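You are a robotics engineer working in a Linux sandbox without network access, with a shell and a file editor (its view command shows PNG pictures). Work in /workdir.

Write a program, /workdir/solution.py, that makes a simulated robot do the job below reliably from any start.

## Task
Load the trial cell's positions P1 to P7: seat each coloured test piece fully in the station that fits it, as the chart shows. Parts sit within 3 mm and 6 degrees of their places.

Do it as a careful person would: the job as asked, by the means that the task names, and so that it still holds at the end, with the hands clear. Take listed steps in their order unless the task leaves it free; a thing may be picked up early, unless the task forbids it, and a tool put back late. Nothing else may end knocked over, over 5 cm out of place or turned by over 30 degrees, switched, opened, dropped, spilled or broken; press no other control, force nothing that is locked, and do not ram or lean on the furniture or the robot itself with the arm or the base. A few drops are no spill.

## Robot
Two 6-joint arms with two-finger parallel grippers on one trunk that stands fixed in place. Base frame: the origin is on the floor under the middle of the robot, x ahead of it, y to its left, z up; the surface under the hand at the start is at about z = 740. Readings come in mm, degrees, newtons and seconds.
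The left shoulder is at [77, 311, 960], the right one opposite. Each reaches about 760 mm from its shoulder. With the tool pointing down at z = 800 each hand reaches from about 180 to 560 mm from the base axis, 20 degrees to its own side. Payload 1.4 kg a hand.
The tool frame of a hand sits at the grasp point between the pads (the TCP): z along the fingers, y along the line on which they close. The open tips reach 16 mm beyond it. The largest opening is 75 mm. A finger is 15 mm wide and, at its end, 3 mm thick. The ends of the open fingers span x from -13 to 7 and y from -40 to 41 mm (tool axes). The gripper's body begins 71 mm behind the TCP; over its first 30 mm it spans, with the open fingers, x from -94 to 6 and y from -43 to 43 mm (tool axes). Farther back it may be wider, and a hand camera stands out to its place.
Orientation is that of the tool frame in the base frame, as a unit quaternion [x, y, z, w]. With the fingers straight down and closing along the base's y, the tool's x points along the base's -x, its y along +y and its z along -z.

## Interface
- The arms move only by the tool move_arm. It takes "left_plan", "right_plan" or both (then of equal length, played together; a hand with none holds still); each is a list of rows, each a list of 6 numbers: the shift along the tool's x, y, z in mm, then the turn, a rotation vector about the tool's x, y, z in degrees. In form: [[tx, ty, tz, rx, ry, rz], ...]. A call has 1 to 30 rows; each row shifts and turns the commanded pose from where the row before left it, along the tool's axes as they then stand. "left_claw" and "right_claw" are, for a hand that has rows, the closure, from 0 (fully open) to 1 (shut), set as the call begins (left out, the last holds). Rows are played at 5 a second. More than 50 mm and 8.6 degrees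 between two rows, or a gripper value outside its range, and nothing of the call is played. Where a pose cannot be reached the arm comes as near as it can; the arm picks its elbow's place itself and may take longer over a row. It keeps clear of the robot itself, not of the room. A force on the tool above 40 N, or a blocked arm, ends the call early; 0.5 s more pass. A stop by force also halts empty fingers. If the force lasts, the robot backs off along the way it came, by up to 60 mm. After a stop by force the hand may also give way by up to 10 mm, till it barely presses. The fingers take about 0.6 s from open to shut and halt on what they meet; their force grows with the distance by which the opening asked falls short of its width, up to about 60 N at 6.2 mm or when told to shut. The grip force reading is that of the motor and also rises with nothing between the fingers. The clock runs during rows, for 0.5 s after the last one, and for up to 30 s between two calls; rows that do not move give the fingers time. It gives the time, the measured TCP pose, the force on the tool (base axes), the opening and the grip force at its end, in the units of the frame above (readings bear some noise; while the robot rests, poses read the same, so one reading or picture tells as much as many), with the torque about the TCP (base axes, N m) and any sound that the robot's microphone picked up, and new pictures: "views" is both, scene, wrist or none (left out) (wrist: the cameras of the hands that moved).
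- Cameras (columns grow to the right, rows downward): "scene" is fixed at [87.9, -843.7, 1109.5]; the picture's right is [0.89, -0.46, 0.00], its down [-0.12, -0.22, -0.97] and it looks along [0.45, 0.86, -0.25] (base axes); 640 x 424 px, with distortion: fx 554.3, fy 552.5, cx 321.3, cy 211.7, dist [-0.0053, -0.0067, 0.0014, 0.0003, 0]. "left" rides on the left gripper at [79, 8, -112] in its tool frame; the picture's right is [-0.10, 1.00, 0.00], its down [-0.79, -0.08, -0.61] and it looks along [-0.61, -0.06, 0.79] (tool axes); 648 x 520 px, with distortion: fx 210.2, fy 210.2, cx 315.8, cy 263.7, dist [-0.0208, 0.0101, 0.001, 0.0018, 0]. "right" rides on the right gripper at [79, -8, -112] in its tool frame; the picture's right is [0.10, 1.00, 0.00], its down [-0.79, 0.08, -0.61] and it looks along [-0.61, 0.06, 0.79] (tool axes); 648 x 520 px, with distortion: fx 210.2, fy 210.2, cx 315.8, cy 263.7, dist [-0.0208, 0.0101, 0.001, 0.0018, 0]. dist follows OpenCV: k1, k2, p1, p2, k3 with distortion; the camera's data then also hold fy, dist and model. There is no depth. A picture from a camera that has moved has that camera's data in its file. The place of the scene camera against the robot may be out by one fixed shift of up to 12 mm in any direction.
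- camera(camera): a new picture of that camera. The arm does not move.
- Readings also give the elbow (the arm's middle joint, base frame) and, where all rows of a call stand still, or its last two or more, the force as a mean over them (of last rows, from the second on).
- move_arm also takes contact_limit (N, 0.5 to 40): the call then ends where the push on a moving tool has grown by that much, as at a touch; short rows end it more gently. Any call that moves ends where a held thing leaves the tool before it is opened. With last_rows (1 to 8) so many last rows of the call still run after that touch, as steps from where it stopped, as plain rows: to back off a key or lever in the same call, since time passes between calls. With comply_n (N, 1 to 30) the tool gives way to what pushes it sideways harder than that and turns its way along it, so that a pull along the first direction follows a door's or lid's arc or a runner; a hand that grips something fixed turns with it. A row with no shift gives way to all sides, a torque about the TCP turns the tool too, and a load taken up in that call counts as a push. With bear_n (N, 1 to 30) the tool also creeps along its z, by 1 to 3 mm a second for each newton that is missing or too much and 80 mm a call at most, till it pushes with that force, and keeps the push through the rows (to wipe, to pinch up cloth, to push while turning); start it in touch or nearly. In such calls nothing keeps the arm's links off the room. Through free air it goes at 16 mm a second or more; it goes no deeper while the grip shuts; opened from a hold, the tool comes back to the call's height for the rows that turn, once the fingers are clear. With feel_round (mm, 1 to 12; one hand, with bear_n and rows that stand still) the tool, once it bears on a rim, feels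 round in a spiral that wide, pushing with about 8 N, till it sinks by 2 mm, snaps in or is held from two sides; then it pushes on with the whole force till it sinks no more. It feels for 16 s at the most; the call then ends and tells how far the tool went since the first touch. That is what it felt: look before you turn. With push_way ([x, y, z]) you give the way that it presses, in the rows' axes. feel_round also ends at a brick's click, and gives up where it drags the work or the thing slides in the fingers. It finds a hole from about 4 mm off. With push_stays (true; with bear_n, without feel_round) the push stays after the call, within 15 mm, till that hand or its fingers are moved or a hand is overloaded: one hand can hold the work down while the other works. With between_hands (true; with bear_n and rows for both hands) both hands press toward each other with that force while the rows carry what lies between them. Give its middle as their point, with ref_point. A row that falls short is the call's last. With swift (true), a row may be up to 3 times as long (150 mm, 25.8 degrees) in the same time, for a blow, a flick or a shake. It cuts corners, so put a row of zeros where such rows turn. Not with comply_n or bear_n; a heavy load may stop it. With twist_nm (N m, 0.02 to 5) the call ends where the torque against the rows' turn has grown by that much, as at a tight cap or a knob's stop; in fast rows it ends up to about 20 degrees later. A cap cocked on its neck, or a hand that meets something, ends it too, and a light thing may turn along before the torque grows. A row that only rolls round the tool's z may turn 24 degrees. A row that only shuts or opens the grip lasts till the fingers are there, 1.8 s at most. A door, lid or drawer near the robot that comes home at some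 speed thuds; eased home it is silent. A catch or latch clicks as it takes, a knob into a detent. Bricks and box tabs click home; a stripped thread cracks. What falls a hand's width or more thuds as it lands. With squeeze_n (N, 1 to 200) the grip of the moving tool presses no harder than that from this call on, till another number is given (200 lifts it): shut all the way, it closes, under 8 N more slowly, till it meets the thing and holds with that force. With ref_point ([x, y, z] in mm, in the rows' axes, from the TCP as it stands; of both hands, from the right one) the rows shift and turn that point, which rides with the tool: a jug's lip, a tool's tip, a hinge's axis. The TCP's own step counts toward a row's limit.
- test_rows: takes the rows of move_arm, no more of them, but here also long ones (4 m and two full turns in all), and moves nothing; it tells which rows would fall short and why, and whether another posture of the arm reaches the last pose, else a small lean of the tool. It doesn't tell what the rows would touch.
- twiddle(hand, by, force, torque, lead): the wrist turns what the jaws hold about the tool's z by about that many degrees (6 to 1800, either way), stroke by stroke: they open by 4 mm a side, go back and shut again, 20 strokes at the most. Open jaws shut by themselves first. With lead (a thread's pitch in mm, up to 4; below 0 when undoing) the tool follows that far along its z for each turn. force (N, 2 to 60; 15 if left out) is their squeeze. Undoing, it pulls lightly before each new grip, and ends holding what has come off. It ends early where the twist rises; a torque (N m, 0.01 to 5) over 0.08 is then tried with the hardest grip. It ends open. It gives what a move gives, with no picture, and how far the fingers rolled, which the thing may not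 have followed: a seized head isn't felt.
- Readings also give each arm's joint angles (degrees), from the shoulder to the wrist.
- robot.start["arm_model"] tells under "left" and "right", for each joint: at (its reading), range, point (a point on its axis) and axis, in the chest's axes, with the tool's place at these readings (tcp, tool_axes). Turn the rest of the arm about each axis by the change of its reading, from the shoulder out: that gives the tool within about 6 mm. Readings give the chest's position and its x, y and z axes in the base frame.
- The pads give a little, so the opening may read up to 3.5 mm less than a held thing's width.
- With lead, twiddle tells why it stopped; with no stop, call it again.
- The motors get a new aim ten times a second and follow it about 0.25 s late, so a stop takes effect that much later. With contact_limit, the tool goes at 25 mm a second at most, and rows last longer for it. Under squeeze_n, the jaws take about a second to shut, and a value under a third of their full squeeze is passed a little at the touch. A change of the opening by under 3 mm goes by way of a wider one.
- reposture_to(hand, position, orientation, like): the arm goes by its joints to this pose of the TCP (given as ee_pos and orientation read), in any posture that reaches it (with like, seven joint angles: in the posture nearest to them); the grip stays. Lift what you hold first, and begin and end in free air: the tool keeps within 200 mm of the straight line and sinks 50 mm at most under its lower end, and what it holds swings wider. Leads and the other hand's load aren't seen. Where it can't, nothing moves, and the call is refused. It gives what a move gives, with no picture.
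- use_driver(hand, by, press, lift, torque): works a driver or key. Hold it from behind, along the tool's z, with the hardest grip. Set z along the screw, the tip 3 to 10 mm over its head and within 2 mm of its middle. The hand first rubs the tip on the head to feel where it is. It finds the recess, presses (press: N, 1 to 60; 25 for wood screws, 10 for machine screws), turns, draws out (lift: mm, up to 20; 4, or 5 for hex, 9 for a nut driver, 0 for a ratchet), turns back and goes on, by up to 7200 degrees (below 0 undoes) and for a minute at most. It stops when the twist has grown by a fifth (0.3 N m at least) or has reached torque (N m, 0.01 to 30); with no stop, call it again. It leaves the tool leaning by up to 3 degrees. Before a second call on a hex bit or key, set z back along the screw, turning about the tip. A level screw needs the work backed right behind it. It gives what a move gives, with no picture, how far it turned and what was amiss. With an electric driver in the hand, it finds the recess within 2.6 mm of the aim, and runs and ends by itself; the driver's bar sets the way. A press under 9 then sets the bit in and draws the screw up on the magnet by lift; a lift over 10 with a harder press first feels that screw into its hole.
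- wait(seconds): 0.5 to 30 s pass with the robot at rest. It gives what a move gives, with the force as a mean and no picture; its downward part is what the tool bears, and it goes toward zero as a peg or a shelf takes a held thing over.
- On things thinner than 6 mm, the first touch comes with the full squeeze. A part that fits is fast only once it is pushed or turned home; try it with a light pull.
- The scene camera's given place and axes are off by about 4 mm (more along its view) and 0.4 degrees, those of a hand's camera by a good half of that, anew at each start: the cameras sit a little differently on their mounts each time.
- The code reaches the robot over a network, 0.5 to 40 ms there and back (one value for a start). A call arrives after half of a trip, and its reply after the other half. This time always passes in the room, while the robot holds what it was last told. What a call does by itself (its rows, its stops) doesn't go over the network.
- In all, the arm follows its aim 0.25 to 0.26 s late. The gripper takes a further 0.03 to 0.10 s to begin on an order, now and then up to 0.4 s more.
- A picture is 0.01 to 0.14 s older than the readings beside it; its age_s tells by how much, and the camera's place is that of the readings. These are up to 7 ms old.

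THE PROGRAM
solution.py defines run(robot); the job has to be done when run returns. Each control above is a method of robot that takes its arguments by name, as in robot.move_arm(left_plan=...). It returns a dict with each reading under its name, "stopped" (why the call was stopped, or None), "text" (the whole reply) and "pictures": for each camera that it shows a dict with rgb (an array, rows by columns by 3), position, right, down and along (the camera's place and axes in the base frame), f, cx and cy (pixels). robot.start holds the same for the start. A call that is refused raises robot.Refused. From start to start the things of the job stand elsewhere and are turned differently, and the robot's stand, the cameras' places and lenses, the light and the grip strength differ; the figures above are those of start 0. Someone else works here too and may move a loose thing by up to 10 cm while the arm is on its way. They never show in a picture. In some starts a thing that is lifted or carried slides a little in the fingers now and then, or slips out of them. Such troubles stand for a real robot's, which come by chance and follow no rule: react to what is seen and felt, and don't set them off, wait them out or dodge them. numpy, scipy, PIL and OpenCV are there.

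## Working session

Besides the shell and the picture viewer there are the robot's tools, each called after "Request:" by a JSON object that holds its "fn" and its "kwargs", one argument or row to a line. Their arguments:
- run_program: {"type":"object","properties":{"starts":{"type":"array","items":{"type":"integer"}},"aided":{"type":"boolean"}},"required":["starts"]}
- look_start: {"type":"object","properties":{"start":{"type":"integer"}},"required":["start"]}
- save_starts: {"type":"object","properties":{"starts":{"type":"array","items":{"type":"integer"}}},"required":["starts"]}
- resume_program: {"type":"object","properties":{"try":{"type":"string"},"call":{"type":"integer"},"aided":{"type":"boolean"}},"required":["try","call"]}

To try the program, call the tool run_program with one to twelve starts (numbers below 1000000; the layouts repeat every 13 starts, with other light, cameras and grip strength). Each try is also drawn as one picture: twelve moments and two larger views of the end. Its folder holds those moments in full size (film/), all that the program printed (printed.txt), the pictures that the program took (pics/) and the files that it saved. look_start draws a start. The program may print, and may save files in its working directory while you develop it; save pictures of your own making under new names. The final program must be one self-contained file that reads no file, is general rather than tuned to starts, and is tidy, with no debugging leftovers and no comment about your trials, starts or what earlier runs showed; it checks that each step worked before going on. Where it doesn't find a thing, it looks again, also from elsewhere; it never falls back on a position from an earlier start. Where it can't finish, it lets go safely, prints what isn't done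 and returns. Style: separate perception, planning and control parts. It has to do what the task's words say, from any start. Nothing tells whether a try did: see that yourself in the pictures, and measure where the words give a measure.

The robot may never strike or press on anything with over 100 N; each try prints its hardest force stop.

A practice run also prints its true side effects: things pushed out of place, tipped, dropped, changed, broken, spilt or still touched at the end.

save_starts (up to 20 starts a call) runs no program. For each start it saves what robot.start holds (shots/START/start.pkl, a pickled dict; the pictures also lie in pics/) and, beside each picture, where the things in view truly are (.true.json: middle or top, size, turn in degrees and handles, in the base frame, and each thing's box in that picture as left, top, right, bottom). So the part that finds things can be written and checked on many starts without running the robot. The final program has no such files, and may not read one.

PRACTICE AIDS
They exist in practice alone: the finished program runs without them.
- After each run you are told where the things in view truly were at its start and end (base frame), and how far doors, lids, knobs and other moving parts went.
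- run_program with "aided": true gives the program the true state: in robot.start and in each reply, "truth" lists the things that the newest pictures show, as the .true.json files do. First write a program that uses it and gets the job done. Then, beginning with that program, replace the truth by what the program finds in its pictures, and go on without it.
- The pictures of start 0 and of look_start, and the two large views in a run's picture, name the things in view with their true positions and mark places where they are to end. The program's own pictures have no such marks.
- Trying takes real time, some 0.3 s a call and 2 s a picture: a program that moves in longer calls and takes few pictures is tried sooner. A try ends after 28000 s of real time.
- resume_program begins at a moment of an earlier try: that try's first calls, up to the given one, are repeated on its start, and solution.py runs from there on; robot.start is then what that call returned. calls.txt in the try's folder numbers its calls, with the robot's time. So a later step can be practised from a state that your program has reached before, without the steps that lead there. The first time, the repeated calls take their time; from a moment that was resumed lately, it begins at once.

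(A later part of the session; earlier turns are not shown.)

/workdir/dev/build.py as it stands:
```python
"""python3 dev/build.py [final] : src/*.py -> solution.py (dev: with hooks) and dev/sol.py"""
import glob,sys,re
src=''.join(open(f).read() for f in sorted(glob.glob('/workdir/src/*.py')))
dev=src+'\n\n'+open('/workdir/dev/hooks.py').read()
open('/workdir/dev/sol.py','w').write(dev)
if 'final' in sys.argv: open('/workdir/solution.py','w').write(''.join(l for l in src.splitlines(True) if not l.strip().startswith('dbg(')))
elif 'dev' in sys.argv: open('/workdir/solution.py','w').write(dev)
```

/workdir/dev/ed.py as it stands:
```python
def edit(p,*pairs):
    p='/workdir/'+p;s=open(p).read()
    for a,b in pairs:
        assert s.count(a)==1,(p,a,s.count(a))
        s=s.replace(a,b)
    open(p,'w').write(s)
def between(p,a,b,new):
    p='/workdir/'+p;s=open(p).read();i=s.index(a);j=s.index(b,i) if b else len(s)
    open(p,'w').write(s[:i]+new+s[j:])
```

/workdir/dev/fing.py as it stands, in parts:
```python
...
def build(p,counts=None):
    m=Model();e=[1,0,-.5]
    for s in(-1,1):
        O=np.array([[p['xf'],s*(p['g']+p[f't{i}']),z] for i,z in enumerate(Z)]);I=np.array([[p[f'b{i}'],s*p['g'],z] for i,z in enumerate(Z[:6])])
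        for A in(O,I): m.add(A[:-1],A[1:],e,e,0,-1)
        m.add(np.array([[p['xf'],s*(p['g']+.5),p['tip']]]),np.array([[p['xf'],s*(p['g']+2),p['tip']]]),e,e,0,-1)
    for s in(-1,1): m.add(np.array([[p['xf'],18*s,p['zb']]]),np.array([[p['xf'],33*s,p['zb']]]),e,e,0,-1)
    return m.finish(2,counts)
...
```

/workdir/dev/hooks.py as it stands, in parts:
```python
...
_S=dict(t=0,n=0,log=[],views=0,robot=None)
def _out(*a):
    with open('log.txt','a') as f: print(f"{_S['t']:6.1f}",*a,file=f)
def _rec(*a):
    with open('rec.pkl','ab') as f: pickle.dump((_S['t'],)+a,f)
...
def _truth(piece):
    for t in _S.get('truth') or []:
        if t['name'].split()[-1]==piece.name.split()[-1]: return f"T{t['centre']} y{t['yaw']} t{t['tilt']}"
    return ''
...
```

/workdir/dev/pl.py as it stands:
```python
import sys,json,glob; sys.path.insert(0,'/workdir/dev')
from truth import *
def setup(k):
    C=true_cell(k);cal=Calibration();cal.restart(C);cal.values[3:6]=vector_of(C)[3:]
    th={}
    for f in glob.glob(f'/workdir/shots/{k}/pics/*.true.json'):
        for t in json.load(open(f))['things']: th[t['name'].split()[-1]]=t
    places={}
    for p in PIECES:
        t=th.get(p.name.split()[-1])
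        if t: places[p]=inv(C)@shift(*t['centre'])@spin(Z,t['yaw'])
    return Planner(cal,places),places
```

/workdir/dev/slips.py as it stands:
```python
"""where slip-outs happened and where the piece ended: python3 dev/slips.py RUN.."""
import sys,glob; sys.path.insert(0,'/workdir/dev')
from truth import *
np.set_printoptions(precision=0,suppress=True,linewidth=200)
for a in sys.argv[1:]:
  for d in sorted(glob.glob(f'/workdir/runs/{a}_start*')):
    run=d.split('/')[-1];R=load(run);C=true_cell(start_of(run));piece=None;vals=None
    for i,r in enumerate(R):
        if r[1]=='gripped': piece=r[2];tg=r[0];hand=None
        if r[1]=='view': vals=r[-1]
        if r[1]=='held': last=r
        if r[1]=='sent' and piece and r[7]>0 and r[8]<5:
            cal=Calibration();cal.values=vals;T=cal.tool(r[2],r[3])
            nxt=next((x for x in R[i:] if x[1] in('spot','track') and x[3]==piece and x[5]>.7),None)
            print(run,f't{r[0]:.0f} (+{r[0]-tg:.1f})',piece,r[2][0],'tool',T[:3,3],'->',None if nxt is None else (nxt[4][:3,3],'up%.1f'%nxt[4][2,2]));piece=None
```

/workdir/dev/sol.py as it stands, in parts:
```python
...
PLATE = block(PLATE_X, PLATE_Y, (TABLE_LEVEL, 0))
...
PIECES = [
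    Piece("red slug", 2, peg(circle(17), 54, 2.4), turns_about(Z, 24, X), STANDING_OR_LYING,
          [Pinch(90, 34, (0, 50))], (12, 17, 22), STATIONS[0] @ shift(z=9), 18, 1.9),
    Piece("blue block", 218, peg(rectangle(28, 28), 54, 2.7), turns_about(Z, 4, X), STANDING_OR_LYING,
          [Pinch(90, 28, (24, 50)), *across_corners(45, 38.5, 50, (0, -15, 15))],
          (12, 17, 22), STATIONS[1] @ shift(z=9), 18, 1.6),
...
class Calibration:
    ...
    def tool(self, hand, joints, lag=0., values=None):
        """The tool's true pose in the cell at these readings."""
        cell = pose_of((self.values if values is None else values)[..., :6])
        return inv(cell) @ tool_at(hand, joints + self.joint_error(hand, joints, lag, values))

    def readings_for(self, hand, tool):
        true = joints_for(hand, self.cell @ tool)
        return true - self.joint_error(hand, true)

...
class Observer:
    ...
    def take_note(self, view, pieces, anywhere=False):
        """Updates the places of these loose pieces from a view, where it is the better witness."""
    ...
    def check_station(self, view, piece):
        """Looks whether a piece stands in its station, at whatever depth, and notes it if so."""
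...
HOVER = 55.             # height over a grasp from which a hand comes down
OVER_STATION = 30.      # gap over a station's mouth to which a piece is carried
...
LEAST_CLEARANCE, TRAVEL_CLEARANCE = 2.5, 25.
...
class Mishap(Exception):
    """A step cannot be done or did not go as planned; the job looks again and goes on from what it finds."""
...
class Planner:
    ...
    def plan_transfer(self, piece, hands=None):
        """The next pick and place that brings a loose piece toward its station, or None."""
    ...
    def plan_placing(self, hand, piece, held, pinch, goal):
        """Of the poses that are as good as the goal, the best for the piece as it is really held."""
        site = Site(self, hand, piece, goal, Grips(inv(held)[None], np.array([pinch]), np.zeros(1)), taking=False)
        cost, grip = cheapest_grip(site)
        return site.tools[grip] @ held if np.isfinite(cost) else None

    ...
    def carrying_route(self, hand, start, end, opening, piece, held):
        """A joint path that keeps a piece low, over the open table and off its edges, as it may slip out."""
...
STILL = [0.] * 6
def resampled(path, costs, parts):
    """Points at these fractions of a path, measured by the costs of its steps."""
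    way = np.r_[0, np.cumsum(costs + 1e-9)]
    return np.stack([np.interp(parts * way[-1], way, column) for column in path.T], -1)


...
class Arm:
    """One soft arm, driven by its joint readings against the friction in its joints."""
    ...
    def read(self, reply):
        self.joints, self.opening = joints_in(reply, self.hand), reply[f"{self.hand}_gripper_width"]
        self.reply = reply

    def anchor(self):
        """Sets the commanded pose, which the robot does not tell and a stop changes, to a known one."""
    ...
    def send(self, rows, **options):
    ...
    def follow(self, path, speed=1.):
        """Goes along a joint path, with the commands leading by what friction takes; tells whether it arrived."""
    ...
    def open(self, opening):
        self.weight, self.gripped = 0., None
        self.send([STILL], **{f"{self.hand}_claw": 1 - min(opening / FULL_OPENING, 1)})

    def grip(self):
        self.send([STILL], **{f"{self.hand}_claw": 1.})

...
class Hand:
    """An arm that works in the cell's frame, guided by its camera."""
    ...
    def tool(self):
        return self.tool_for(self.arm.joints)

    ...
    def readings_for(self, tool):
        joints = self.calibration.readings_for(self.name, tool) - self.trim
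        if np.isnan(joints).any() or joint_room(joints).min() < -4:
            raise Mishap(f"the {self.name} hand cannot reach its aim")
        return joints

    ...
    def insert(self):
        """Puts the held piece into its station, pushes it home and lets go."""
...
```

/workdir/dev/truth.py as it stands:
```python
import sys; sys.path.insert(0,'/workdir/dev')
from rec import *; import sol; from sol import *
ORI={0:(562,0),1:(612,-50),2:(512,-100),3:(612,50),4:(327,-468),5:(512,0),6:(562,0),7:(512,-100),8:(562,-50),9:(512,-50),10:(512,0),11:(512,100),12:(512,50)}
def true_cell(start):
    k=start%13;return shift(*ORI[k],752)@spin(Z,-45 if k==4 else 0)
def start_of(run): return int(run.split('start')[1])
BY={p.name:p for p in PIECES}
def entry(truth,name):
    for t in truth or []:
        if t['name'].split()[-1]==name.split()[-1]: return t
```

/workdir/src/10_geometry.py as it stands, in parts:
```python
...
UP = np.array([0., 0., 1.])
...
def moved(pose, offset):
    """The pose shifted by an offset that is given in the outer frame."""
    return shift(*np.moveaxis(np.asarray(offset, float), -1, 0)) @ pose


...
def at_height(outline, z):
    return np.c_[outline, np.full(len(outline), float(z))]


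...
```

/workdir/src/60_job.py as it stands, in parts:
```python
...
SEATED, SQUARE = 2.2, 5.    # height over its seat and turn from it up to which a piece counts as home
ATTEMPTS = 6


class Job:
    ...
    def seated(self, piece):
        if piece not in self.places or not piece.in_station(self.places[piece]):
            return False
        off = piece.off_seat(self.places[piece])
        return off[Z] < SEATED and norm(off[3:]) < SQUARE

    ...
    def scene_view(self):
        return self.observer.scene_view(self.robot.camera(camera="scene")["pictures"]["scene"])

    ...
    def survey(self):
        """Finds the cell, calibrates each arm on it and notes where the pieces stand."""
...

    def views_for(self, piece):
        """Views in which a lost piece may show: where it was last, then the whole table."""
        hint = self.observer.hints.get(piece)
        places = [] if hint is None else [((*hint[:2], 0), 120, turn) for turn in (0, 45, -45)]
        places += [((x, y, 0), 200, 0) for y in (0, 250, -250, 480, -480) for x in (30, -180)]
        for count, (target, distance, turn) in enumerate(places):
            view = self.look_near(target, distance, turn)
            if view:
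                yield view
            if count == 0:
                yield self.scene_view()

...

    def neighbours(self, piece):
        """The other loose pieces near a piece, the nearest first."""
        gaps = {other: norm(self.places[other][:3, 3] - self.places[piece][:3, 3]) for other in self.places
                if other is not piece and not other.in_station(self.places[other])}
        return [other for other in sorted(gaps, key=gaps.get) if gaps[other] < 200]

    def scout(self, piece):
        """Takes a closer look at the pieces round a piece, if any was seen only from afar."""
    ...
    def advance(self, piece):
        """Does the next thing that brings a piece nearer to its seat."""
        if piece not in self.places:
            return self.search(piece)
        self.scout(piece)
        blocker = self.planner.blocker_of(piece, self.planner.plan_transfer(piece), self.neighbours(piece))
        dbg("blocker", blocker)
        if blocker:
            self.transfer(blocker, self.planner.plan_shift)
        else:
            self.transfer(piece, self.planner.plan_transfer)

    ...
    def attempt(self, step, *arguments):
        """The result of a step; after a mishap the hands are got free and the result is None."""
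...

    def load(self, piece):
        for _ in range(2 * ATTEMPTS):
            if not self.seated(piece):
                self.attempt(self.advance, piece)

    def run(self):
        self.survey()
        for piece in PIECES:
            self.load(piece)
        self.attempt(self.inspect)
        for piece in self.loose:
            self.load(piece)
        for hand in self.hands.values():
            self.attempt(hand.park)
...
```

View /workdir/v/g.png

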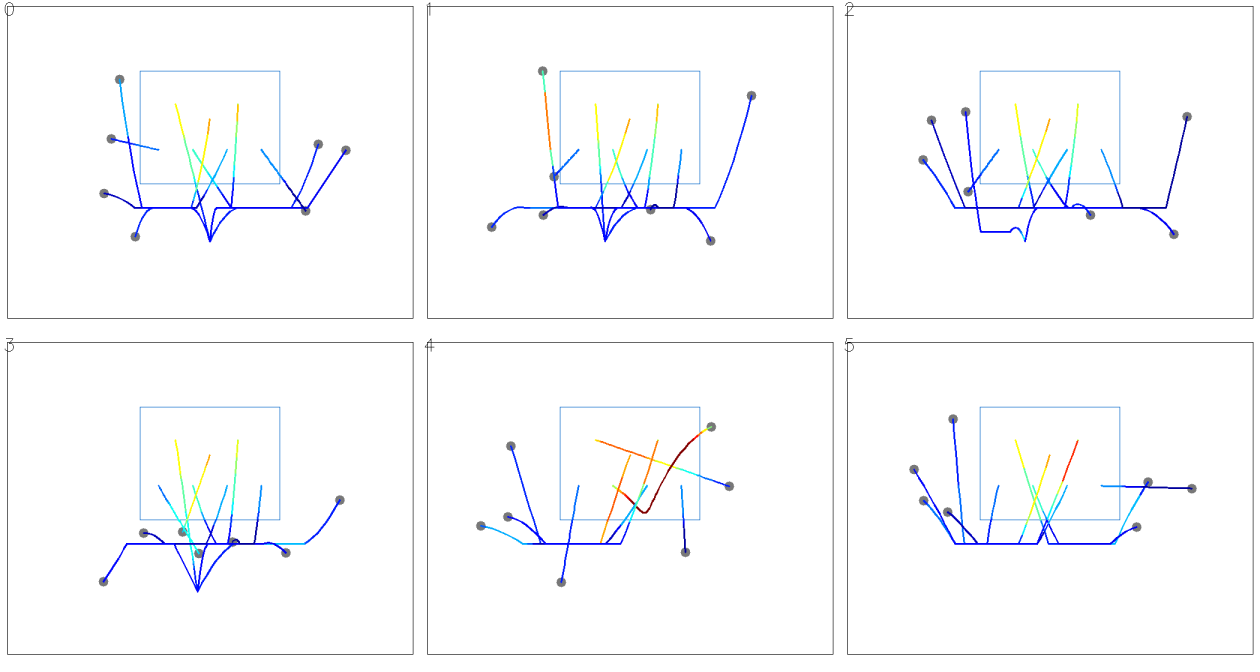

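```bash
cd /workdir; export OPENBLAS_NUM_THREADS=1; python3 dev/build.py; time python3 dev/a26.py "range(0,13)" g
```

```text
0 slug z82/82 r364/376 dq1 | blockR z70/132 r511/1270 dq13 | block z132/138 r1164/1387 dq4 | bush z107/135 r1024/1942 dq12 | plug z143/168 r1295/1820 dq13 | shaft z88/134 r733/1851 dq13 | keyR z87/247 r750/6334 dq25 | key z137/142 r1245/1453 dq15 | link z87/112 r465/605 dq3 0.7s
1 slug z82/107 r322/456 dq2 | blockR z70/158 r716/2365 dq22 | block z132/132 r1076/1274 dq6 | bush z107/107 r803/1263 dq12 | plug z143/169 r1556/3056 dq16 | shaft z88/121 r660/1418 dq8 | keyR z147/150 r1259/2166 dq23 | key z137/172 r1329/2850 dq16 | link z87/112 r444/608 dq10 1.0s
2 slug z82/83 r393/387 dq2 | block z132/157 r1261/1804 dq18 | bush z107/132 r941/1961 dq12 | plug z143/176 r1508/2720 dq12 | shaft z88/180 r843/2867 dq14 | keyR z97/158 r736/2008 dq12 | key z127/150 r1202/1704 dq14 | link z87/125 r680/889 dq13 0.9s
3 slug z100/120 r670/811 dq3 | blockR z90/95 r785/1136 dq9 | block z132/157 r1269/1591 dq8 | bush z107/107 r743/1098 dq6 | plug z143/146 r1067/1221 dq2 | shaft z88/114 r619/981 dq13 | keyR z67/67 r528/680 dq4 | key z127/147 r1238/1807 dq25 | link z87/112 r436/609 dq10 0.8s
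4 slug z82/82 r488/515 dq2 | block z150/188 r2215/2965 dq3 | bush! z239/239 r4259/4259 dq4 | plug z151/197 r1956/2971 dq16 | shaft z88/181 r1060/2917 dq8 | key z147/194 r1798/3708 dq11 | link z87/112 r383/507 dq3 0.6s
5 slug z82/125 r773/795 dq18 | block z132/182 r1719/2874 dq14 | bush z107/142 r809/1704 dq12 | plug z143/170 r1531/2446 dq12 | shaft z88/143 r742/1948 dq13 | key z157/194 r2068/4041 dq17 | link z87/87 r472/494 dq3 0.7s
6 slug z100/131 r540/831 dq1 | block z132/233 r1866/6891 dq27 | bush z107/114 r862/1475 dq13 | plug z143/147 r1426/1656 dq12 | shaft z88/123 r546/960 dq12 | keyR z67/126 r548/1292 dq15 | key z137/142 r1245/1453 dq15 | link z87/112 r338/495 dq1 0.6s
7 slug z100/133 r662/983 dq3 | block z132/161 r1617/2445 dq17 | bush z107/164 r1392/2532 dq19 | plug z143/147 r1453/1664 dq11 | shaft z88/180 r757/2907 dq15 | keyR z97/177 r696/2080 dq20 | key z127/151 r1226/1723 dq15 | link z87/112 r387/538 dq2 0.9s
8 slug z82/107 r293/431 dq1 | block z132/234 r1952/6325 dq17 | bush z107/136 r1002/1997 dq12 | plug z143/143 r1262/1603 dq14 | shaft z88/133 r786/1943 dq15 | keyR z67/131 r467/1114 dq14 | key z127/143 r1170/1520 dq15 | link z87/112 r437/601 dq4 0.5s
9 slug z82/107 r332/469 dq1 | block z132/159 r1744/2479 dq18 | bush z107/140 r857/1772 dq11 | plug z171/184 r2107/3089 dq3 | shaft z88/111 r466/584 dq5 | key z137/168 r1604/2782 dq8 | link z87/125 r722/943 dq18 0.6s
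10 slug z82/107 r346/492 dq2 | block z160/157 r2611/2851 dq4 | bush z107/140 r945/1653 dq11 | plug z143/170 r1490/2273 dq11 | shaft z88/188 r1084/3075 dq15 | key z147/194 r1751/3903 dq18 | link z87/112 r429/643 dq2 0.7s
11 slug z82/107 r339/507 dq1 | blockR z70/73 r361/484 dq3 | block z132/147 r1387/1722 dq16 | bush z107/108 r958/1600 dq6 | plug z143/168 r1323/1688 dq4 | shaft z98/145 r762/1522 dq12 | key z127/194 r1166/2617 dq13 | link z87/112 r479/735 dq9 1.2s
12 slug z82/107 r270/410 dq1 | block z132/176 r1619/3471 dq18 | bush z107/133 r1079/1998 dq11 | plug z143/153 r1093/1337 dq3 | shaft z88/150 r919/2141 dq13 | key z137/238 r1531/5904 dq17 | link z87/87 r382/396 dq2 0.6s
real	2m41.116s
user	2m38.107s
sys	0m2.802s
```

```bash
cd /workdir; export OPENBLAS_NUM_THREADS=1; cat > dev/a27.py <<'E'
import sys,time; sys.path.insert(0,'/workdir/dev')
from pl import *
np.set_printoptions(precision=0,suppress=True,linewidth=200)
k=int(sys.argv[1]);pl,places=setup(k)
for p in PIECES:
    if p.name.split()[1] not in sys.argv[2:]:
        places[p]=p.seat;continue
    plan=pl.plan_transfer(p);held=inv(plan.tool)@places[p];goal=p.seat if plan.goal is None else plan.goal
    start=pl.calibration.readings_for(plan.hand,moved(plan.tool,HOVER*UP));del places[p]
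    pose=pl.plan_placing(plan.hand,p,held,plan.pinch,goal)
    up=(p.stroke+OVER_STATION)*p.axis if plan.goal is None else HOVER*UP
    end=pl.calibration.readings_for(plan.hand,moved(pose,up)@inv(held))
    path=pl.carrying_route(plan.hand,start,end,plan.pinch.width,p,held)
    M=(pl.calibration.tool(plan.hand,path)@held)[:,:3,3]
    print(p.name,plan.hand)
    for q,m in zip(path,M): print(q,m)
    break
E
python3 dev/a27.py 0 bush; python3 dev/a27.py 6 block
```

```text
green bush right
[-16.  37.  97.   6.  86.  -5.] [  -1. -435.   65.]
[-16.  37.  97.   6.  86.  -5.] [  -1. -435.   65.]
[-15.  33. 102.   3.  86.  -5.] [ -16. -420.   65.]
[-13.  30. 108.   1.  86.  -5.] [ -31. -404.   65.]
[-12.  27. 113.  -1.  86.  -4.] [ -46. -389.   65.]
[-10.  24. 118.  -2.  87.  -4.] [ -61. -374.   65.]
[ -9.  21. 122.  -4.  87.  -4.] [ -76. -358.   65.]
[ -7.  18. 127.  -5.  87.  -3.] [ -91. -343.   65.]
[ -5.  15. 131.  -7.  88.  -3.] [-106. -328.   65.]
[ -2.  12. 135.  -8.  89.  -2.] [-121. -312.   65.]
[  0.  12. 135.  -8.  89.  -1.] [-121. -297.   65.]
[  3.  12. 135.  -8.  90.   0.] [-121. -282.   65.]
[  5.  12. 134.  -7.  91.   1.] [-121. -267.   65.]
[  8.  13. 134.  -7.  92.   2.] [-121. -251.   65.]
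[ 10.  13. 133.  -7.  93.   3.] [-121. -236.   65.]
[ 13.  14. 133.  -7.  93.   4.] [-121. -221.   65.]
[ 15.  14. 132.  -7.  94.   5.] [-121. -205.   65.]
[ 17.  15. 131.  -6.  95.   6.] [-121. -190.   65.]
[ 20.  16. 129.  -6.  95.   7.] [-121. -175.   65.]
[ 22.  17. 128.  -5.  96.   7.] [-121. -159.   65.]
[ 24.  18. 127.  -5.  97.   8.] [-121. -144.   65.]
[ 26.  19. 125.  -4.  97.   9.] [-121. -129.   65.]
[ 28.  20. 123.  -4.  98.   9.] [-121. -113.   65.]
[ 30.  21. 121.  -3.  98.  10.] [-121.  -98.   65.]
[ 32.  23. 119.  -2.  98.  10.] [-121.  -83.   65.]
[ 34.  24. 117.  -1.  99.  11.] [-121.  -68.   65.]
[ 34.  28. 112.   1.  98.  10.] [-106.  -52.   65.]
[ 34.  30. 105.   4.  98.   9.] [-91. -37.  73.]
[35. 32. 97. 11. 97.  8.] [-75. -22.  95.]
[35. 36. 90. 14. 96.  8.] [-60.  -6.  95.]
[35. 40. 81. 18. 96.  7.] [-45.   9. 105.]
[36. 44. 73. 22. 95.  6.] [-30.  24. 105.]
[36. 50. 63. 26. 95.  5.] [-15.  40. 105.]
[36. 56. 51. 32. 94.  5.] [  0.  55. 105.]
[36. 56. 50. 32. 94.  5.] [  0.  55. 107.]
blue block right
[-12.  72.  40.  12.  46. -29.] [ 178. -330.   70.]
[-12.  72.  40.  12.  46. -29.] [ 178. -330.   70.]
[-11.  58.  67.  -1.  47. -29.] [ 138. -316.   70.]
[-10.  49.  84.  -9.  48. -28.] [  99. -302.   70.]
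[ -9.  42.  98. -16.  50. -28.] [  61. -289.   70.]
[ -8.  35. 110. -21.  51. -27.] [  24. -275.   70.]
[ -6.  29. 121. -27.  53. -26.] [ -13. -261.   70.]
[ -4.  21. 131. -29.  55. -24.] [ -50. -247.   80.]
[ -2.  15. 140. -33.  58. -23.] [ -86. -234.   80.]
[  1.   9. 149. -36.  61. -21.] [-121. -220.   80.]
[  4.  12. 149. -40.  64. -19.] [-121. -206.   70.]
[  7.  12. 149. -41.  67. -17.] [-121. -193.   70.]
[ 11.  13. 149. -41.  70. -15.] [-121. -179.   70.]
[ 14.  13. 148. -41.  73. -13.] [-121. -165.   70.]
[ 17.  14. 147. -42.  76. -12.] [-121. -151.   70.]
[ 20.  14. 146. -42.  79. -10.] [-121. -138.   70.]
[ 22.  15. 145. -42.  82.  -8.] [-121. -124.   70.]
[ 25.  16. 144. -41.  85.  -7.] [-121. -110.   70.]
[ 28.  17. 143. -41.  88.  -5.] [-121.  -96.   70.]
[ 30.  18. 141. -41.  90.  -4.] [-121.  -83.   70.]
[ 32.  19. 139. -40.  93.  -3.] [-121.  -69.   70.]
[ 35.  20. 138. -40.  95.  -1.] [-121.  -55.   70.]
[ 37.  21. 136. -39.  98.  -0.] [-121.  -41.   70.]
[ 39.  23. 134. -39. 100.   1.] [-121.  -28.   70.]
[ 41.  24. 131. -38. 102.   2.] [-121.  -14.   70.]
[ 43.  26. 129. -37. 104.   4.] [-121.   -0.   70.]
[ 42.  29. 121. -32. 103.   3.] [-91.  14.  78.]
[ 40.  29. 111. -23. 103.   3.] [-63.  27. 110.]
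[ 40.  35. 102. -20. 103.   3.] [-35.  41. 110.]
[ 39.  40.  93. -17. 102.   3.] [ -7.  55. 110.]
[ 38.  44.  81. -10. 102.   3.] [ 20.  69. 130.]
[ 38.  51.  69.  -5. 102.   3.] [ 46.  82. 130.]
[ 37.  58.  55.   1. 102.   3.] [ 71.  96. 130.]
[ 37.  70.  33.  11. 102.   3.] [ 96. 110. 130.]
[ 37.  70.  32.  12. 102.   3.] [ 96. 110. 132.]
```

```bash
cd /workdir; export OPENBLAS_NUM_THREADS=1; ls runs; python3 dev/slips.py 014 015 016 017 018 019 020 2>&1 | tail -40
```

```text
002_start1
003_start10
004_start10
005_start10
007_start3
007_start5
008_start3
008_start5
008_start7
009_start3
009_start5
010_start4
010_start5
011_start5
012_start5
013_start12
013_start5
013_start7
013_start9
014_start5
014_start7
015_start0
015_start1
015_start2
015_start3
015_start4
015_start6
016_start1
017_start0
018_start0
018_start1
018_start8
018_start9
019_start9
020_start36
020_start37
020_start38
020_start40
020_start41
020_start42
020_start43
020_start45
015_start1 t275 (+5.5) yellow plug l tool [-109.  382.  127.] -> (array([-67., 428.,   2.]), 'up-0.0')
015_start1 t830 (+5.5) purple key l tool [ 41. 255. 184.] -> (array([106., 253.,  12.]), 'up1.0')
015_start1 t878 (+11.9) purple key l tool [-265.   36.   84.] -> (array([-264.,   45.,   12.]), 'up1.0')
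015_start3 t217 (+5.8) blue block l tool [-123.  -17.  117.] -> (array([-292.,  -68.,    2.]), 'up-0.0')
015_start4 t324 (+2.4) orange shaft r tool [-79. 482.  84.] -> (array([-89., 485.,   2.]), 'up1.0')
Traceback (most recent call last):
  File "/workdir/dev/slips.py", line 7, in <module>
    run=d.split('/')[-1];R=load(run);C=true_cell(start_of(run));piece=None;vals=None
                           ~~~~^^^^^
  File "/workdir/dev/rec.py", line 5, in load
    with open(f'/workdir/runs/{run}/rec.pkl','rb') as f:
         ~~~~^^^^^^^^^^^^^^^^^^^^^^^^^^^^^^^^^^^^^
FileNotFoundError: [Errno 2] No such file or directory: '/workdir/runs/016_start1/rec.pkl'
```

```bash
cd /workdir; export OPENBLAS_NUM_THREADS=1; python3 dev/slips.py 018 020 2>&1 | tail -40; python3 dev/sm.py 020 | head -120
```

```text
018_start0 t199 (+2.3) green bush r tool [   1. -434.   82.] -> (array([  17., -394.,    5.]), 'up0.0')
018_start1 t474 (+5.5) green bush r tool [ -95. -193.   89.] -> (array([-117., -181.,   10.]), 'up1.0')
020_start36 t92 (+2.4) red slug l tool [ 31. 295.  97.] -> (array([ 36., 296.,  15.]), 'up1.0')
020_start36 t370 (+15.1) orange shaft l tool [  5. -54.  85.] -> (array([ -1., -55.,  35.]), 'up0.9')
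020_start36 t530 (+6.4) white link r tool [  -1. -223.  109.] -> (array([ -45., -299.,   -1.]), 'up1.0')
020_start38 t96 (+2.8) red slug l tool [ -6. 243.  97.] -> (array([ -6., 279.,   4.]), 'up-0.0')
020_start40 t164 (+12.2) blue block r tool [-266.   35.  126.] -> None
020_start42 t98 (+2.2) red slug l tool [-137.   33.  101.] -> (array([-143.,   36.,   15.]), 'up1.0')
020_start42 t316 (+5.4) green bush l tool [-40. -86. 113.] -> (array([-105., -235.,    5.]), 'up-0.0')
== 020_start36
  73 slug l l10 w34 c0.1 hp G33.2 
   !!92.4 STOP t: 92.4
     
   !!92.4 MISHAP the left arm was stopped: stopped in row 9 (left hand): the held thing left the tool; the commanded pose is now the measured one
      S-
 103 slug l l15 w34 c0.2 hp G32.4 u L1 11 1 -0 in(-0.0 0.1 0.0)  Ssl.90(-0.1)
 160 block r l60 w28 c8.2 hp G27.6 u L-0 4 0 in(-0.7 0.3 0.9)  Sbl.98(0.7)
 223 bush r l35 w34 c0.6 hp G32.9 uu L-7 12 0 in(-1.1 -0.8 0.4)  Sbu.91(-0.6)
 272 plug l l20 w26 c0.1 hp G25.6 ?uu L-2 7 0 in(-0.2 -0.4 -0.3)  Spl.79(1.6)
 328 shaft l l30 w30 c4.8 ~~h~p G29.2 ~[slid 2 0 5 0 -4 0]
   !!370.0 STOP t: 370.0
     
   !!370.0 MISHAP the left arm was stopped: stopped in row 6 (left hand): the held thing left the tool; the commanded pose is now the measured one
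      Ssh.88(-0.6 r16 t15)
 388 shaft l l33 w30 c8.9  Ssh.94(0.4 r15 t15)hp G29.2 u L0 10 0 in(-1.3 -0.6 0.6)  Ssh.92(-0.4 r0 t45)
 440 key l l55 w44 c3.1 hp G43.5 [slid 5 0 4 0 0 -0]uu L-1 3 1 1 in(-0.1 -0.5 1.4)  Ske.91(1.3)
 500 link r l10 w24 c3.9 ~~h~p G23.6 ~
   !!529.9 STOP t: 529.9
     
   !!529.9 MISHAP the right arm was stopped: stopped in row 13 (right hand): the held thing left the tool; the commanded pose is now the measured one
      S-
 540 link r l10 w24 c3.7 hp G23.7 u L0 8 1 1 in(-0.4 0.4 0.7)  Sli.95(-0.8) Ssl.87(0.2) Sbl.94(1.1) Sbu.72(-0.2) Spl.83(0.7) Ssh.96(0.2 r-1 t45) Ske.90(5.2) Sli.87(0.3) Ske.93(0.7)
sured one
the left arm was stopped: stopped in row 6 (left hand): the held thing left the tool; the commanded pose is now the measured one
the right arm was stopped: stopped in row 13 (right hand): the held thing left the tool; the commanded pose is now the measured one
All seven pieces are seated.

== 020_start37
~
  77 slug l l10 w34 c0.0 hp G32.9 uu L-0 7 -0? in(-0.6 0.2 0.3)  Ssl.90(-0.5)
 121 block r l10 w28 c5.0 RELAY hp G27.6 u L1 1
 182 block l l35 w28 c1.0 hp G27.5 uu L-2 7 1 1 in(-0.6 0.2 1.0)  Sbl.95(1.1)
 239 bush l l50 w34 c1.6 ~~h~p G33.1 ~uu L-2 21 11 -0 in(-0.2 -0.0 -0.2)  Sbu.90(0.0)
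 294 plug l l10 w26 c0.0 hp G25.4 
   !!318.8 NOTE astray [-0.2  0.9 -1.7  1.1 -0.   0. ]
     ?u?u L1 8 1? in(0.5 1.0 0.6)  Spl.80(-0.2)
 346 shaft l l20 w30 c4.2 hp G28.9 uuu L1 11 0 in(0.1 0.2 0.3)  Ssh.86(-0.1 r-2 t2)
 414 key l l40 w44 c2.8 hp G43.5 uu L0 9 1 1 in(-0.5 0.2 1.1)  Ske.92(1.3)
 474 link r l10 w24 c3.5 hp G23.3 uu L-1 4 1 in(-0.4 0.3 0.1)  Sli.89(0.3) Ssl.83(-1.0) Sbl.90(0.6) Sbu.66(0.1) Spl.76(0.1) Ssh.96(0.6 r-2 t2) Ske.96(0.9) Sli.81(0.2)
All seven pieces are seated.

== 020_start38
  76 slug l l15 w34 c0.0 hp G32.6 
   !!96.1 STOP t: 96.1
     
   !!96.1 MISHAP the left arm was stopped: stopped in row 9 (left hand): the held thing left the tool; the commanded pose is now the measured one
      S-
 105 slug l l35 w34 c5.2 hp G32.8 uuu L-0 12 6 0 in(-0.6 0.2 0.6)  Ssl.91(0.3)
 185 block r l65 w28 c6.0 hp G27.5 uu L-1 16 16 in(-0.0 -0.1 16.3) u L-3 1 1 1 in(0.0 0.0 1.2)  Sbl.91(0.7)
 257 bush r l40 w34 c0.9 hp G33.1 u L-7 12 0 in(-0.1 -0.2 0.0)  Sbu.91(-0.1)
 300 plug l l15 w26 c0.1 hp G25.2 ??u?u L-3 5 0? in(0.4 0.3 0.1)  Spl.75(-0.6)
 354 shaft l l25 w30 c4.4 ~~h~p G28.9 ~u L1 12 2 2 in(-0.5 -0.0 1.2)  Ssh.86(-0.4 r12 t15) Ssh.96(0.4 r16 t15) Ssh.93(-0.2 r14 t15)
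 430 shaft l l28 w30 c2.5  Ssh.92(-0.1 r14 t15)hp G29.1 u L-4 9 1 1 in(-0.6 -0.0 0.6)  Ssh.85(-0.2 r13 t15) Ssh.95(0.3 r16 t15) Ssh.93(-0.3 r14 t15)
 507 shaft l l28 w30 c2.5  Ssh.93(-0.1 r14 t15)hp G29.3 u L-5 4 0 in(-0.6 -0.2 0.6)  Ssh.85(0.1 r13 t15) Ssh.96(0.3 r16 t15) Ssh.94(-0.2 r15 t15)
 581 shaft l l29 w30 c7.6  Ssh.89(0.1 r14 t15)hp G29.3 uu L-2 7 0 in(-0.7 0.0 0.3)  Ssh.93(-0.4 r-4 t3)
 639 key l l45 w44 c2.8 hp G43.5 [slid 0 0 6 -0 -3 0]uu L-1 1 1 in(-0.4 -0.5 1.4)  Ske.95(0.8)
 698 link r l10 w24 c4.0 hp G23.3 uu L-4 6 0 in(-0.8 0.5 0.5)  Sli.93(-1.3) Ssl.85(-1.3) Sbl.86(0.8) Sbu.66(-0.4) Spl.74(1.0) Ssh.98(0.7 r-4 t3) Ske.91(0.8) Sli.86(-0.3)
the left arm was stopped: stopped in row 9 (left hand): the held thing left the tool; the commanded pose is now the measured one
All seven pieces are seated.

== 020_start40
~
  70 slug l l30 w34 c0.4 hp G32.8 uuu L2 9 1 0 in(-0.6 0.3 0.8)  Ssl.90(0.1)
 123 block r l55 w28 c14.1 RELAY hpp G27.4 
   !!164.1 STOP t: 164.1
     
   !!164.1 MISHAP the right arm was stopped: stopped in row 11 (right hand): the held thing left the tool; the commanded pose is now the measured one
      S- S- S- S- S- S- S- S- S- S- S- S- S- S-
   !!259.9 MISHAP the blue block is nowhere to be seen
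      S- S- S- S-
   !!285.3 NOTE astray [-0.1  0.8 -1.7  0.9  0.2  0.1]
      S- S- S- S-
   !!317.6 NOTE astray [ 0.4  1.1 -2.3  0.4 -0.2  0.2]
      S- S- S- S- S- S-
   !!357.3 MISHAP the blue block is nowhere to be seen
      S- S- S- S- S- S- S- S- S- S- S- S- S- S-
   !!450.7 MISHAP the blue block is nowhere to be seen
      S- S- S- S- S- S- S- S- S- S- S- S- S- S-
   !!544.8 MISHAP the blue block is nowhere to be seen
      S- S- S- S- S- S- S- S- S- S- S- S- S- S-
   !!638.7 MISHAP the blue block is nowhere to be seen
      S- S- S- S- S- S- S- S-
   !!695.9 NOTE astray [ 0.2  1.1 -3.1  0.9 -0.1  0.1]
      S- S- S- S- S- S-
   !!735.3 MISHAP the blue block is nowhere to be seen
      S- S- S- S- S- S- S- S- S- S- S- S- S- S-
   !!828.8 MISHAP the blue block is nowhere to be seen
      S- S- S- S- S- S- S- S- S- S- S- S- S- S-
   !!922.9 MISHAP the blue block is nowhere to be seen
      S- S- S- S- S- S- S- S- S- S- S- S- S- S-
   !!1016.9 MISHAP the blue block is nowhere to be seen
      S- S- S- S- S- S- S- S- S- S- S- S- S- S-
   !!1110.5 MISHAP the blue block is nowhere to be seen
      S- S- S- S- S- S- S- S- S- S- S- S- S- S-
   !!1204.2 MISHAP the blue block is nowhere to be seen
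     
1204 bush r l40 w34 c0.9 hp G33.0 u L-8 12 0 in(-1.0 -0.5 0.1)  Sbu.91(-0.2)
1250 plug l l45 w26 c1.9 hp G25.3 uuu L-0 7 1 1 in(0.2 0.7 0.6)  Spl.76(0.1)
1317 shaft l l45 w30 c10.3 hp G29.1 uu L-1 7 0 in(-0.7 -0.1 0.3)  Ssh.95(0.3 r-0 t45)
1374 key l l60 w46 c23.4 RELAY hp G44.7 u L0 0
1438 key r l55 w44 c3.8 ~~h~p G43.5 ~[slid 4 0 4 -0 -1 0]uuuuu L0 2 1 in(-0.3 -1.1 0.9)  Ske.94(1.2)
1511 link r l30 w24 c4.4 hp G23.5 u L0 10 0 in(-0.3 0.3 0.6)  Sli.91(-0.3) Sbu.94(-0.4) Spl.91(-0.9) Ssh.94(1.2 r2 t45) Sli.84(0.9) Ske.90(0.7) Ssl.95(0.3) S- S- S- S- S- S- S- S- S- S- S- S- S- S-
   !!1679.6 MISHAP the blue block is nowhere to be seen
      S- S- S- S- S- S- S- S- S- S- S- S- S- S-
   !!1773.5 MISHAP the blue block is nowhere to be seen
      S- S- S- S- S- S- S- S-
   !!1830.7 NOTE astray [ 0.3  0.6 -1.7  0.2 -0.1 -0.1]
      S- S- S- S- S- S-
   !!1868.1 MISHAP the blue block is nowhere to be seen
      S- S- S- S- S- S- S- S- S- S- S- S- S- S-
   !!1962.1 MISHAP the blue block is nowhere to be seen
      S- S- S- S- S- S- S- S-
   !!2019.5 NOTE astray [-0.1  0.6 -1.7 -0.  -0.2 -0.1]
      S- S- S- S- S- S-
   !!2056.8 MISHAP the blue block is nowhere to be seen
      S- S- S- S- S- S- S- S- S- S- S- S- S- S-
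   !!2151.5 MISHAP the blue block is nowhere to be seen
      S- S- S- S- S- S- S- S- S- S- S- S- S- S-
   !!2245.7 MISHAP the blue block is nowhere to be seenException ignored on flushing sys.stdout:
BrokenPipeError: [Errno 32] Broken pipe
```

```bash
cd /workdir; cat dev/ed.py; cp -r src src_021; python3 - <<'E'
import sys; sys.path.insert(0,'dev')
from ed import *
p='src/60_job.py'
between(p,'    def views_for(self, piece):','    def neighbours(self, piece):','''    def views_for(self, piece, slant):
        """Views in which a lost piece may show: where it was last, then the whole table."""
        hint = self.observer.hints.get(piece)
        places = [] if hint is None else [((*hint[:2], 0), 120, turn) for turn in (0, 45, -45)]
        places += [((x, y, 0), 200, 0) for y in (0, 250, -250, 480, -480) for x in (30, -180)]
        for count, (target, distance, turn) in enumerate(places):
            yield self.attempt(self.look_near, target, distance, turn + slant)
            if count == 0:
                yield self.scene_view()

    def search(self, piece, slant):
        for view in filter(None, self.views_for(piece, slant)):
            if not self.observer.check_station(view, piece):
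                self.observer.take_note(view, [piece], anywhere=True)
            if piece in self.places:
                return
        raise Mishap(f"the {piece.name} is nowhere to be seen")

''')
edit(p,('''        if piece not in self.places:
            return self.search(piece)
        self.scout(piece)''','''        self.scout(piece)'''),
('''    def load(self, piece):
        for _ in range(2 * ATTEMPTS):
            if not self.seated(piece):
                self.attempt(self.advance, piece)

    def run(self):
        self.survey()
        for piece in PIECES:
            self.load(piece)
        self.attempt(self.inspect)
        for piece in self.loose:
            self.load(piece)
''','''    def load(self, piece, slant):
        for _ in range(2 * ATTEMPTS):
            if piece not in self.places:
                self.attempt(self.search, piece, slant)
            if piece not in self.places or self.seated(piece):
                return
            self.attempt(self.advance, piece)

    def run(self):
        self.survey()
        for slant in SEARCH_SLANTS:
            for piece in self.loose:
                self.load(piece, slant)
            self.attempt(self.inspect)
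            if not self.loose:
                break
'''),
('ATTEMPTS = 6\n','ATTEMPTS = 6\nSEARCH_SLANTS = 0, 25, -25  # each round of the job looks for lost pieces from other sides\n'))
E
cat >> dev/hooks.py <<'E'

_DROP=os.path.exists('/workdir/dev/DROP') and eval(open('/workdir/dev/DROP').read())
if _DROP:
    _follow=Arm.follow;_tj=Hand.travel_to_joints;_S['dropped']={}
    def _travel(self,joints,margin=TRAVEL_CLEARANCE):
        p=self.piece
        if p is not None and _S['dropped'].get(p,0)<_DROP.get('each',1) and np.abs(joints-self.arm.joints).max()>10:
            self.trim=np.zeros(6);self.arm.anchor()
            path=self.planner.carrying_route(self.name,self.arm.joints,joints,self.arm.opening,p,self.held)
            path=resampled(path,norm(np.diff(self.calibration.tool(self.name,path)[:,:3,3],axis=0),axis=1),np.linspace(0,1,100))
            M=(self.calibration.tool(self.name,path)@self.held)[:,:3,3]
            over=np.flatnonzero(PLATE.distance(at_height(M[:,:2],0))<10);over=over[over>2]
            if len(over):
                k=int(np.random.default_rng().choice(over));_S['dropped'][p]=_S['dropped'].get(p,0)+1
                self.arm.follow(path[:k+1],.4);g=self.arm.gripped
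                _out('NOTE inject drop',p.name,(self.tool@self.held)[:3,3])
                self.arm.open(g+4);self.arm.send([STILL]*3);self.arm.gripped=g;self.arm.grip()
        return _tj(self,joints,margin)
    Hand.travel_to_joints=_travel
    _load=Job.load
    def _ld(self,piece,slant):
        if slant==0: _load(self,piece,slant)
    Job.load=_ld
    _vf=Job.views_for
    def _views(self,piece,slant):
        for n,v in enumerate(_vf(self,piece,slant)):
            _out('  truth',piece.name,_truth(piece));_rec('truth',piece.name,_S.get('truth'))
            yield v
            if n>=_DROP.get('views',99): return
    Job.views_for=_views
    SEARCH_SLANTS=(0,)
E
echo "dict(each=1,views=7)" > dev/DROP
python3 dev/build.py dev; cat shots/0/pics/000_scene.true.json | head -c 1500
```

```text
def edit(p,*pairs):
    p='/workdir/'+p;s=open(p).read()
    for a,b in pairs:
        assert s.count(a)==1,(p,a,s.count(a))
        s=s.replace(a,b)
    open(p,'w').write(s)
def between(p,a,b,new):
    p='/workdir/'+p;s=open(p).read();i=s.index(a);j=s.index(b,i) if b else len(s)
    open(p,'w').write(s[:i]+new+s[j:])
{"time_s": 0.0, "things": [{"name": "round slug", "centre": [585.0, 316.0, 767.0], "size": [34.0, 34.0, 54.0], "yaw": -40.0, "tilt": 0, "foot_top_z": [740.0, 794.0], "box": [271, 203, 286, 228]}, {"name": "square block", "centre": [574.0, -347.0, 767.0], "size": [28.0, 28.0, 54.0], "yaw": -90.0, "tilt": 0, "foot_top_z": [740.0, 794.0], "box": [454, 305, 486, 354]}, {"name": "hollow bush", "centre": [561.0, -435.0, 762.0], "size": [34.0, 34.0, 44.0], "yaw": 65.0, "tilt": 0, "foot_top_z": [740.0, 784.0], "box": [496, 343, 530, 390]}, {"name": "hexagon plug", "centre": [382.0, 240.0, 768.0], "size": [30.0, 26.0, 56.0], "yaw": -179.0, "tilt": 0, "foot_top_z": [740.0, 796.0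], "box": [195, 221, 211, 250]}, {"name": "short shaft", "centre": [471.0, 339.0, 755.0], "size": [72.0, 30.0, 30.0], "yaw": 146.0, "tilt": 0, "foot_top_z": [740.0, 770.0], "box": [213, 217, 245, 231]}, {"name": "flat key", "centre": [709.0, 290.0, 764.0], "size": [44.0, 16.0, 48.0], "yaw": -170.0, "tilt": 0, "foot_top_z": [740.0, 788.0], "box": [325, 201, 339, 224]}, {"name": "two-hole link", "centre": [435.0, -307.0, 751.0], "size": [64.0, 24.0, 22.0], "yaw": -2.0, "tilt": 0, "foot_top_z": [740.0, 762.0], "box": [339, 336, 388, 368]}]}
```

```bash
cd /workdir; rm dev/DROP; python3 - <<'E'
import sys; sys.path.insert(0,'dev')
from ed import *
edit('dev/hooks.py',("_DROP=os.path.exists('/workdir/dev/DROP') and eval(open('/workdir/dev/DROP').read())\n","_DROP=None\n"))
edit('dev/build.py',("elif 'dev' in sys.argv: open('/workdir/solution.py','w').write(dev)","elif 'dev' in sys.argv: open('/workdir/solution.py','w').write(dev.replace('_DROP=None','_DROP='+(sys.argv[2] if len(sys.argv)>2 else 'None')))"))
E
python3 dev/build.py dev "dict(each=1,views=7)"; grep -n "_DROP=" solution.py
```

```text
2330:_DROP=dict(each=1,views=7)
```

Request:
{"fn": "run_program", "kwargs": {
  "starts": [5,6,10,12],
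  "aided": true
}}

```text
start 5: the program ran to its end; ended at 1269 s after 718 calls; force stops 0; side effects: trial key was dropped, not set down; trial plug was dropped, not set down; picture: runs/021_start5/film.png
truly, at the start (base frame, mm): round slug middle [652.0, 311.0, 767.0], turned -98.0 degrees; square block middle [520.0, -314.0, 767.0], turned -32.0 degrees; hollow bush middle [426.0, -277.0, 762.0], turned -148.0 degrees; hexagon plug middle [481.0, 404.0, 768.0], turned 7.0 degrees; short shaft middle [458.0, 327.0, 755.0], turned 96.0 degrees; flat key middle [547.0, 436.0, 764.0], turned 105.0 degrees; two-hole link middle [507.0, -455.0, 751.0], turned -72.0 degrees
truly, at the end (base frame, mm): round slug middle [512.0, 165.0, 787.0], turned -118.0 degrees; square block middle [608.0, 110.0, 837.0], turned 30.0 degrees; hollow bush middle [512.0, 55.0, 798.0], turned -80.0 degrees; hexagon plug middle [559.0, 18.0, 765.0], turned -108.0 degrees; short shaft middle [513.0, -56.0, 787.0], turned 110.0 degrees; flat key middle [571.0, -89.0, 774.0], turned -35.0 degrees; two-hole link middle [531.0, -351.0, 752.0], turned -35.0 degrees
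the left hand has lost its piece
the right hand has lost its piece
the right hand has lost its piece
the left hand has lost its piece
no grip reaches the yellow plug
no grip reaches the yellow plug
no grip reaches the yellow plug
no grip reaches the yellow plug
no grip reaches the yellow plug
no grip reaches the yellow plug
no grip reaches the yellow plug
no grip reaches the yellow plug
no grip reaches the yellow plug
no grip reaches the yellow plug
no grip reaches the yellow plug
the left hand has lost its piece
the left hand has lost its piece
the purple key is no longer where it was
the purple key is no longer where it was
the purple key does not stay put
the purple key is no longer where it was
the purple key is no longer where it was
the purple key is no longer where it was
the purple key is no longer where it was
the purple key is no longer where it was
the purple key does not stay put
the purple key is no longer where it was
the purple key is no longer where it was
the right hand has lost its piece
the white link is nowhere to be seen
Not done: not seated are yellow plug, purple key, white link.

start 6: the program ran to its end; ended at 1156 s after 667 calls; force stops 0; side effects: none; picture: runs/021_start6/film.png
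truly, at the start (base frame, mm): round slug middle [555.0, 353.0, 767.0], turned 170.0 degrees; square block middle [740.0, -330.0, 767.0], turned -135.0 degrees; hollow bush middle [357.0, -285.0, 762.0], turned -137.0 degrees; hexagon plug middle [529.0, 247.0, 768.0], turned -148.0 degrees; short shaft middle [378.0, 115.0, 755.0], turned -68.0 degrees; flat key middle [608.0, 397.0, 764.0], turned -77.0 degrees; two-hole link middle [581.0, -278.0, 751.0], turned 18.0 degrees
truly, at the end (base frame, mm): round slug middle [562.0, 165.0, 787.0], turned 13.0 degrees; square block middle [658.0, 110.0, 837.0], turned 30.0 degrees; hollow bush middle [562.0, 55.0, 798.0], turned -140.0 degrees; hexagon plug middle [422.0, -78.0, 753.0], turned -26.0 degrees; short shaft middle [462.0, -53.0, 755.0], turned -88.0 degrees; flat key middle [612.0, -155.0, 774.0], turned -94.0 degrees; two-hole link middle [562.0, -165.0, 791.0], turned 50.0 degrees
the left hand has lost its piece
the left hand has lost its piece
the left arm was stopped: stopped in row 9 (left hand): the held thing left the tool; the commanded pose is now the measured one
the right hand has lost its piece
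the left hand has lost its piece
no grip reaches the yellow plug
no grip reaches the yellow plug
no grip reaches the yellow plug
no grip reaches the yellow plug
no grip reaches the yellow plug
no grip reaches the yellow plug
no grip reaches the yellow plug
no grip reaches the yellow plug
no grip reaches the yellow plug
no grip reaches the yellow plug
no grip reaches the yellow plug
the orange shaft is not where it was
the left hand has lost its piece
no grip reaches the orange shaft
no grip reaches the orange shaft
no grip reaches the orange shaft
no grip reaches the orange shaft
no grip reaches the orange shaft
no grip reaches the orange shaft
no grip reaches the orange shaft
no grip reaches the orange shaft
no grip reaches the orange shaft
no grip reaches the orange shaft
the right hand has lost its piece
the purple key is not where it was
the purple key is nowhere to be seen
the right hand has lost its piece
Not done: not seated are yellow plug, orange shaft, purple key.

start 10: the program ran to its end; ended at 945 s after 565 calls; force stops 0; side effects: trial key was dropped, not set down; trial block was dropped, not set down; picture: runs/021_start10/film.png
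truly, at the start (base frame, mm): round slug middle [541.0, 295.0, 767.0], turned -56.0 degrees; square block middle [613.0, -246.0, 767.0], turned -100.0 degrees; hollow bush middle [517.0, -279.0, 762.0], turned 48.0 degrees; hexagon plug middle [538.0, 359.0, 768.0], turned -118.0 degrees; short shaft middle [588.0, 446.0, 755.0], turned -121.0 degrees; flat key middle [405.0, 362.0, 764.0], turned -93.0 degrees; two-hole link middle [458.0, -385.0, 751.0], turned 71.0 degrees
truly, at the end (base frame, mm): round slug middle [512.0, 165.0, 787.0], turned 43.0 degrees; square block middle [573.0, 14.0, 766.0], turned 166.0 degrees; hollow bush middle [512.0, 54.0, 798.0], turned 24.0 degrees; hexagon plug middle [594.0, 0.0, 851.0], turned 32.0 degrees; short shaft middle [512.0, -55.0, 787.0], turned 110.0 degrees; flat key middle [582.0, -62.0, 760.0], turned -120.0 degrees; two-hole link middle [512.0, -165.0, 791.0], turned -130.0 degrees
the left hand has lost its piece
the right hand has lost its piece
no grip reaches the blue block
no grip reaches the blue block
no grip reaches the blue block
no grip reaches the blue block
no grip reaches the blue block
no grip reaches the blue block
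no grip reaches the blue block
no grip reaches the blue block
no grip reaches the blue block
no grip reaches the blue block
no grip reaches the blue block
the right hand has lost its piece
the left hand has lost its piece
the left hand has lost its piece
the left hand has lost its piece
no grip reaches the purple key
no grip reaches the purple key
no grip reaches the purple key
no grip reaches the purple key
no grip reaches the purple key
no grip reaches the purple key
no grip reaches the purple key
no grip reaches the purple key
no grip reaches the purple key
no grip reaches the purple key
no grip reaches the purple key
the right hand has lost its piece
Not done: not seated are blue block, purple key.

start 12: the program ran to its end; ended at 978 s after 751 calls; force stops 0; side effects: trial shaft is still touched; picture: runs/021_start12/film.png
truly, at the start (base frame, mm): round slug middle [504.0, 293.0, 767.0], turned 116.0 degrees; square block middle [566.0, -324.0, 767.0], turned 49.0 degrees; hollow bush middle [532.0, -417.0, 762.0], turned 34.0 degrees; hexagon plug middle [349.0, 140.0, 768.0], turned 175.0 degrees; short shaft middle [306.0, 379.0, 755.0], turned 69.0 degrees; flat key middle [412.0, 308.0, 764.0], turned 45.0 degrees; two-hole link middle [449.0, -213.0, 751.0], turned 86.0 degrees
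truly, at the end (base frame, mm): round slug middle [512.0, 215.0, 787.0], turned 113.0 degrees; square block middle [555.0, 174.0, 766.0], turned 40.0 degrees; hollow bush middle [512.0, 105.0, 798.0], turned -61.0 degrees; hexagon plug middle [548.0, 89.0, 765.0], turned -13.0 degrees; short shaft middle [272.0, 462.0, 996.0], turned -3.0 degrees; flat key middle [412.0, 308.0, 764.0], turned 45.0 degrees; two-hole link middle [449.0, -213.0, 751.0], turned 86.0 degrees
there is no place to set the orange shaft down
a hand still holds a piece
there is no place to set the orange shaft down
there is no place to set the orange shaft down
there is no place to set the orange shaft down
there is no place to set the orange shaft down
a hand still holds a piece
there is no place to set the orange shaft down
there is no place to set the orange shaft down
there is no place to set the orange shaft down
there is no place to set the orange shaft down
a hand still holds a piece
there is no place to set the orange shaft down
there is no place to set the orange shaft down
there is no place to set the orange shaft down
there is no place to set the orange shaft down
a hand still holds a piece
there is no place to set the orange shaft down
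there is no place to set the orange shaft down
there is no place to set the orange shaft down
there is no place to set the orange shaft down
a hand still holds a piece
there is no place to set the orange shaft down
there is no place to set the orange shaft down
there is no place to set the orange shaft down
there is no place to set the orange shaft down
a hand still holds a piece
there is no place to set the orange shaft down
there is no place to set the orange shaft down
there is no place to set the orange shaft down
there is no place to set the orange shaft down
a hand still holds a piece
there is no place to set the orange shaft down
there is no place to set the orange shaft down
there is no place to set the orange shaft down
there is no place to set the orange shaft down
a hand still holds a piece
there is no place to set the orange shaft down
there is no place to set the orange shaft down
there is no place to set the orange shaft down
there is no place to set the orange shaft down
a hand still holds a piece
there is no place to set the orange shaft down
there is no place to set the orange shaft down
there is no place to set the orange shaft down
there is no place to set the orange shaft down
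a hand still holds a piece
there is no place to set the orange shaft down
there is no place to set the orange shaft down
there is no place to set the orange shaft down
there is no place to set the orange shaft down
a hand still holds a piece
there is no place to set the orange shaft down
there is no place to set the orange shaft down
there is no place to set the orange shaft down
there is no place to set the orange shaft down
Not done: not seated are blue block, yellow plug, orange shaft, purple key, white link.
```

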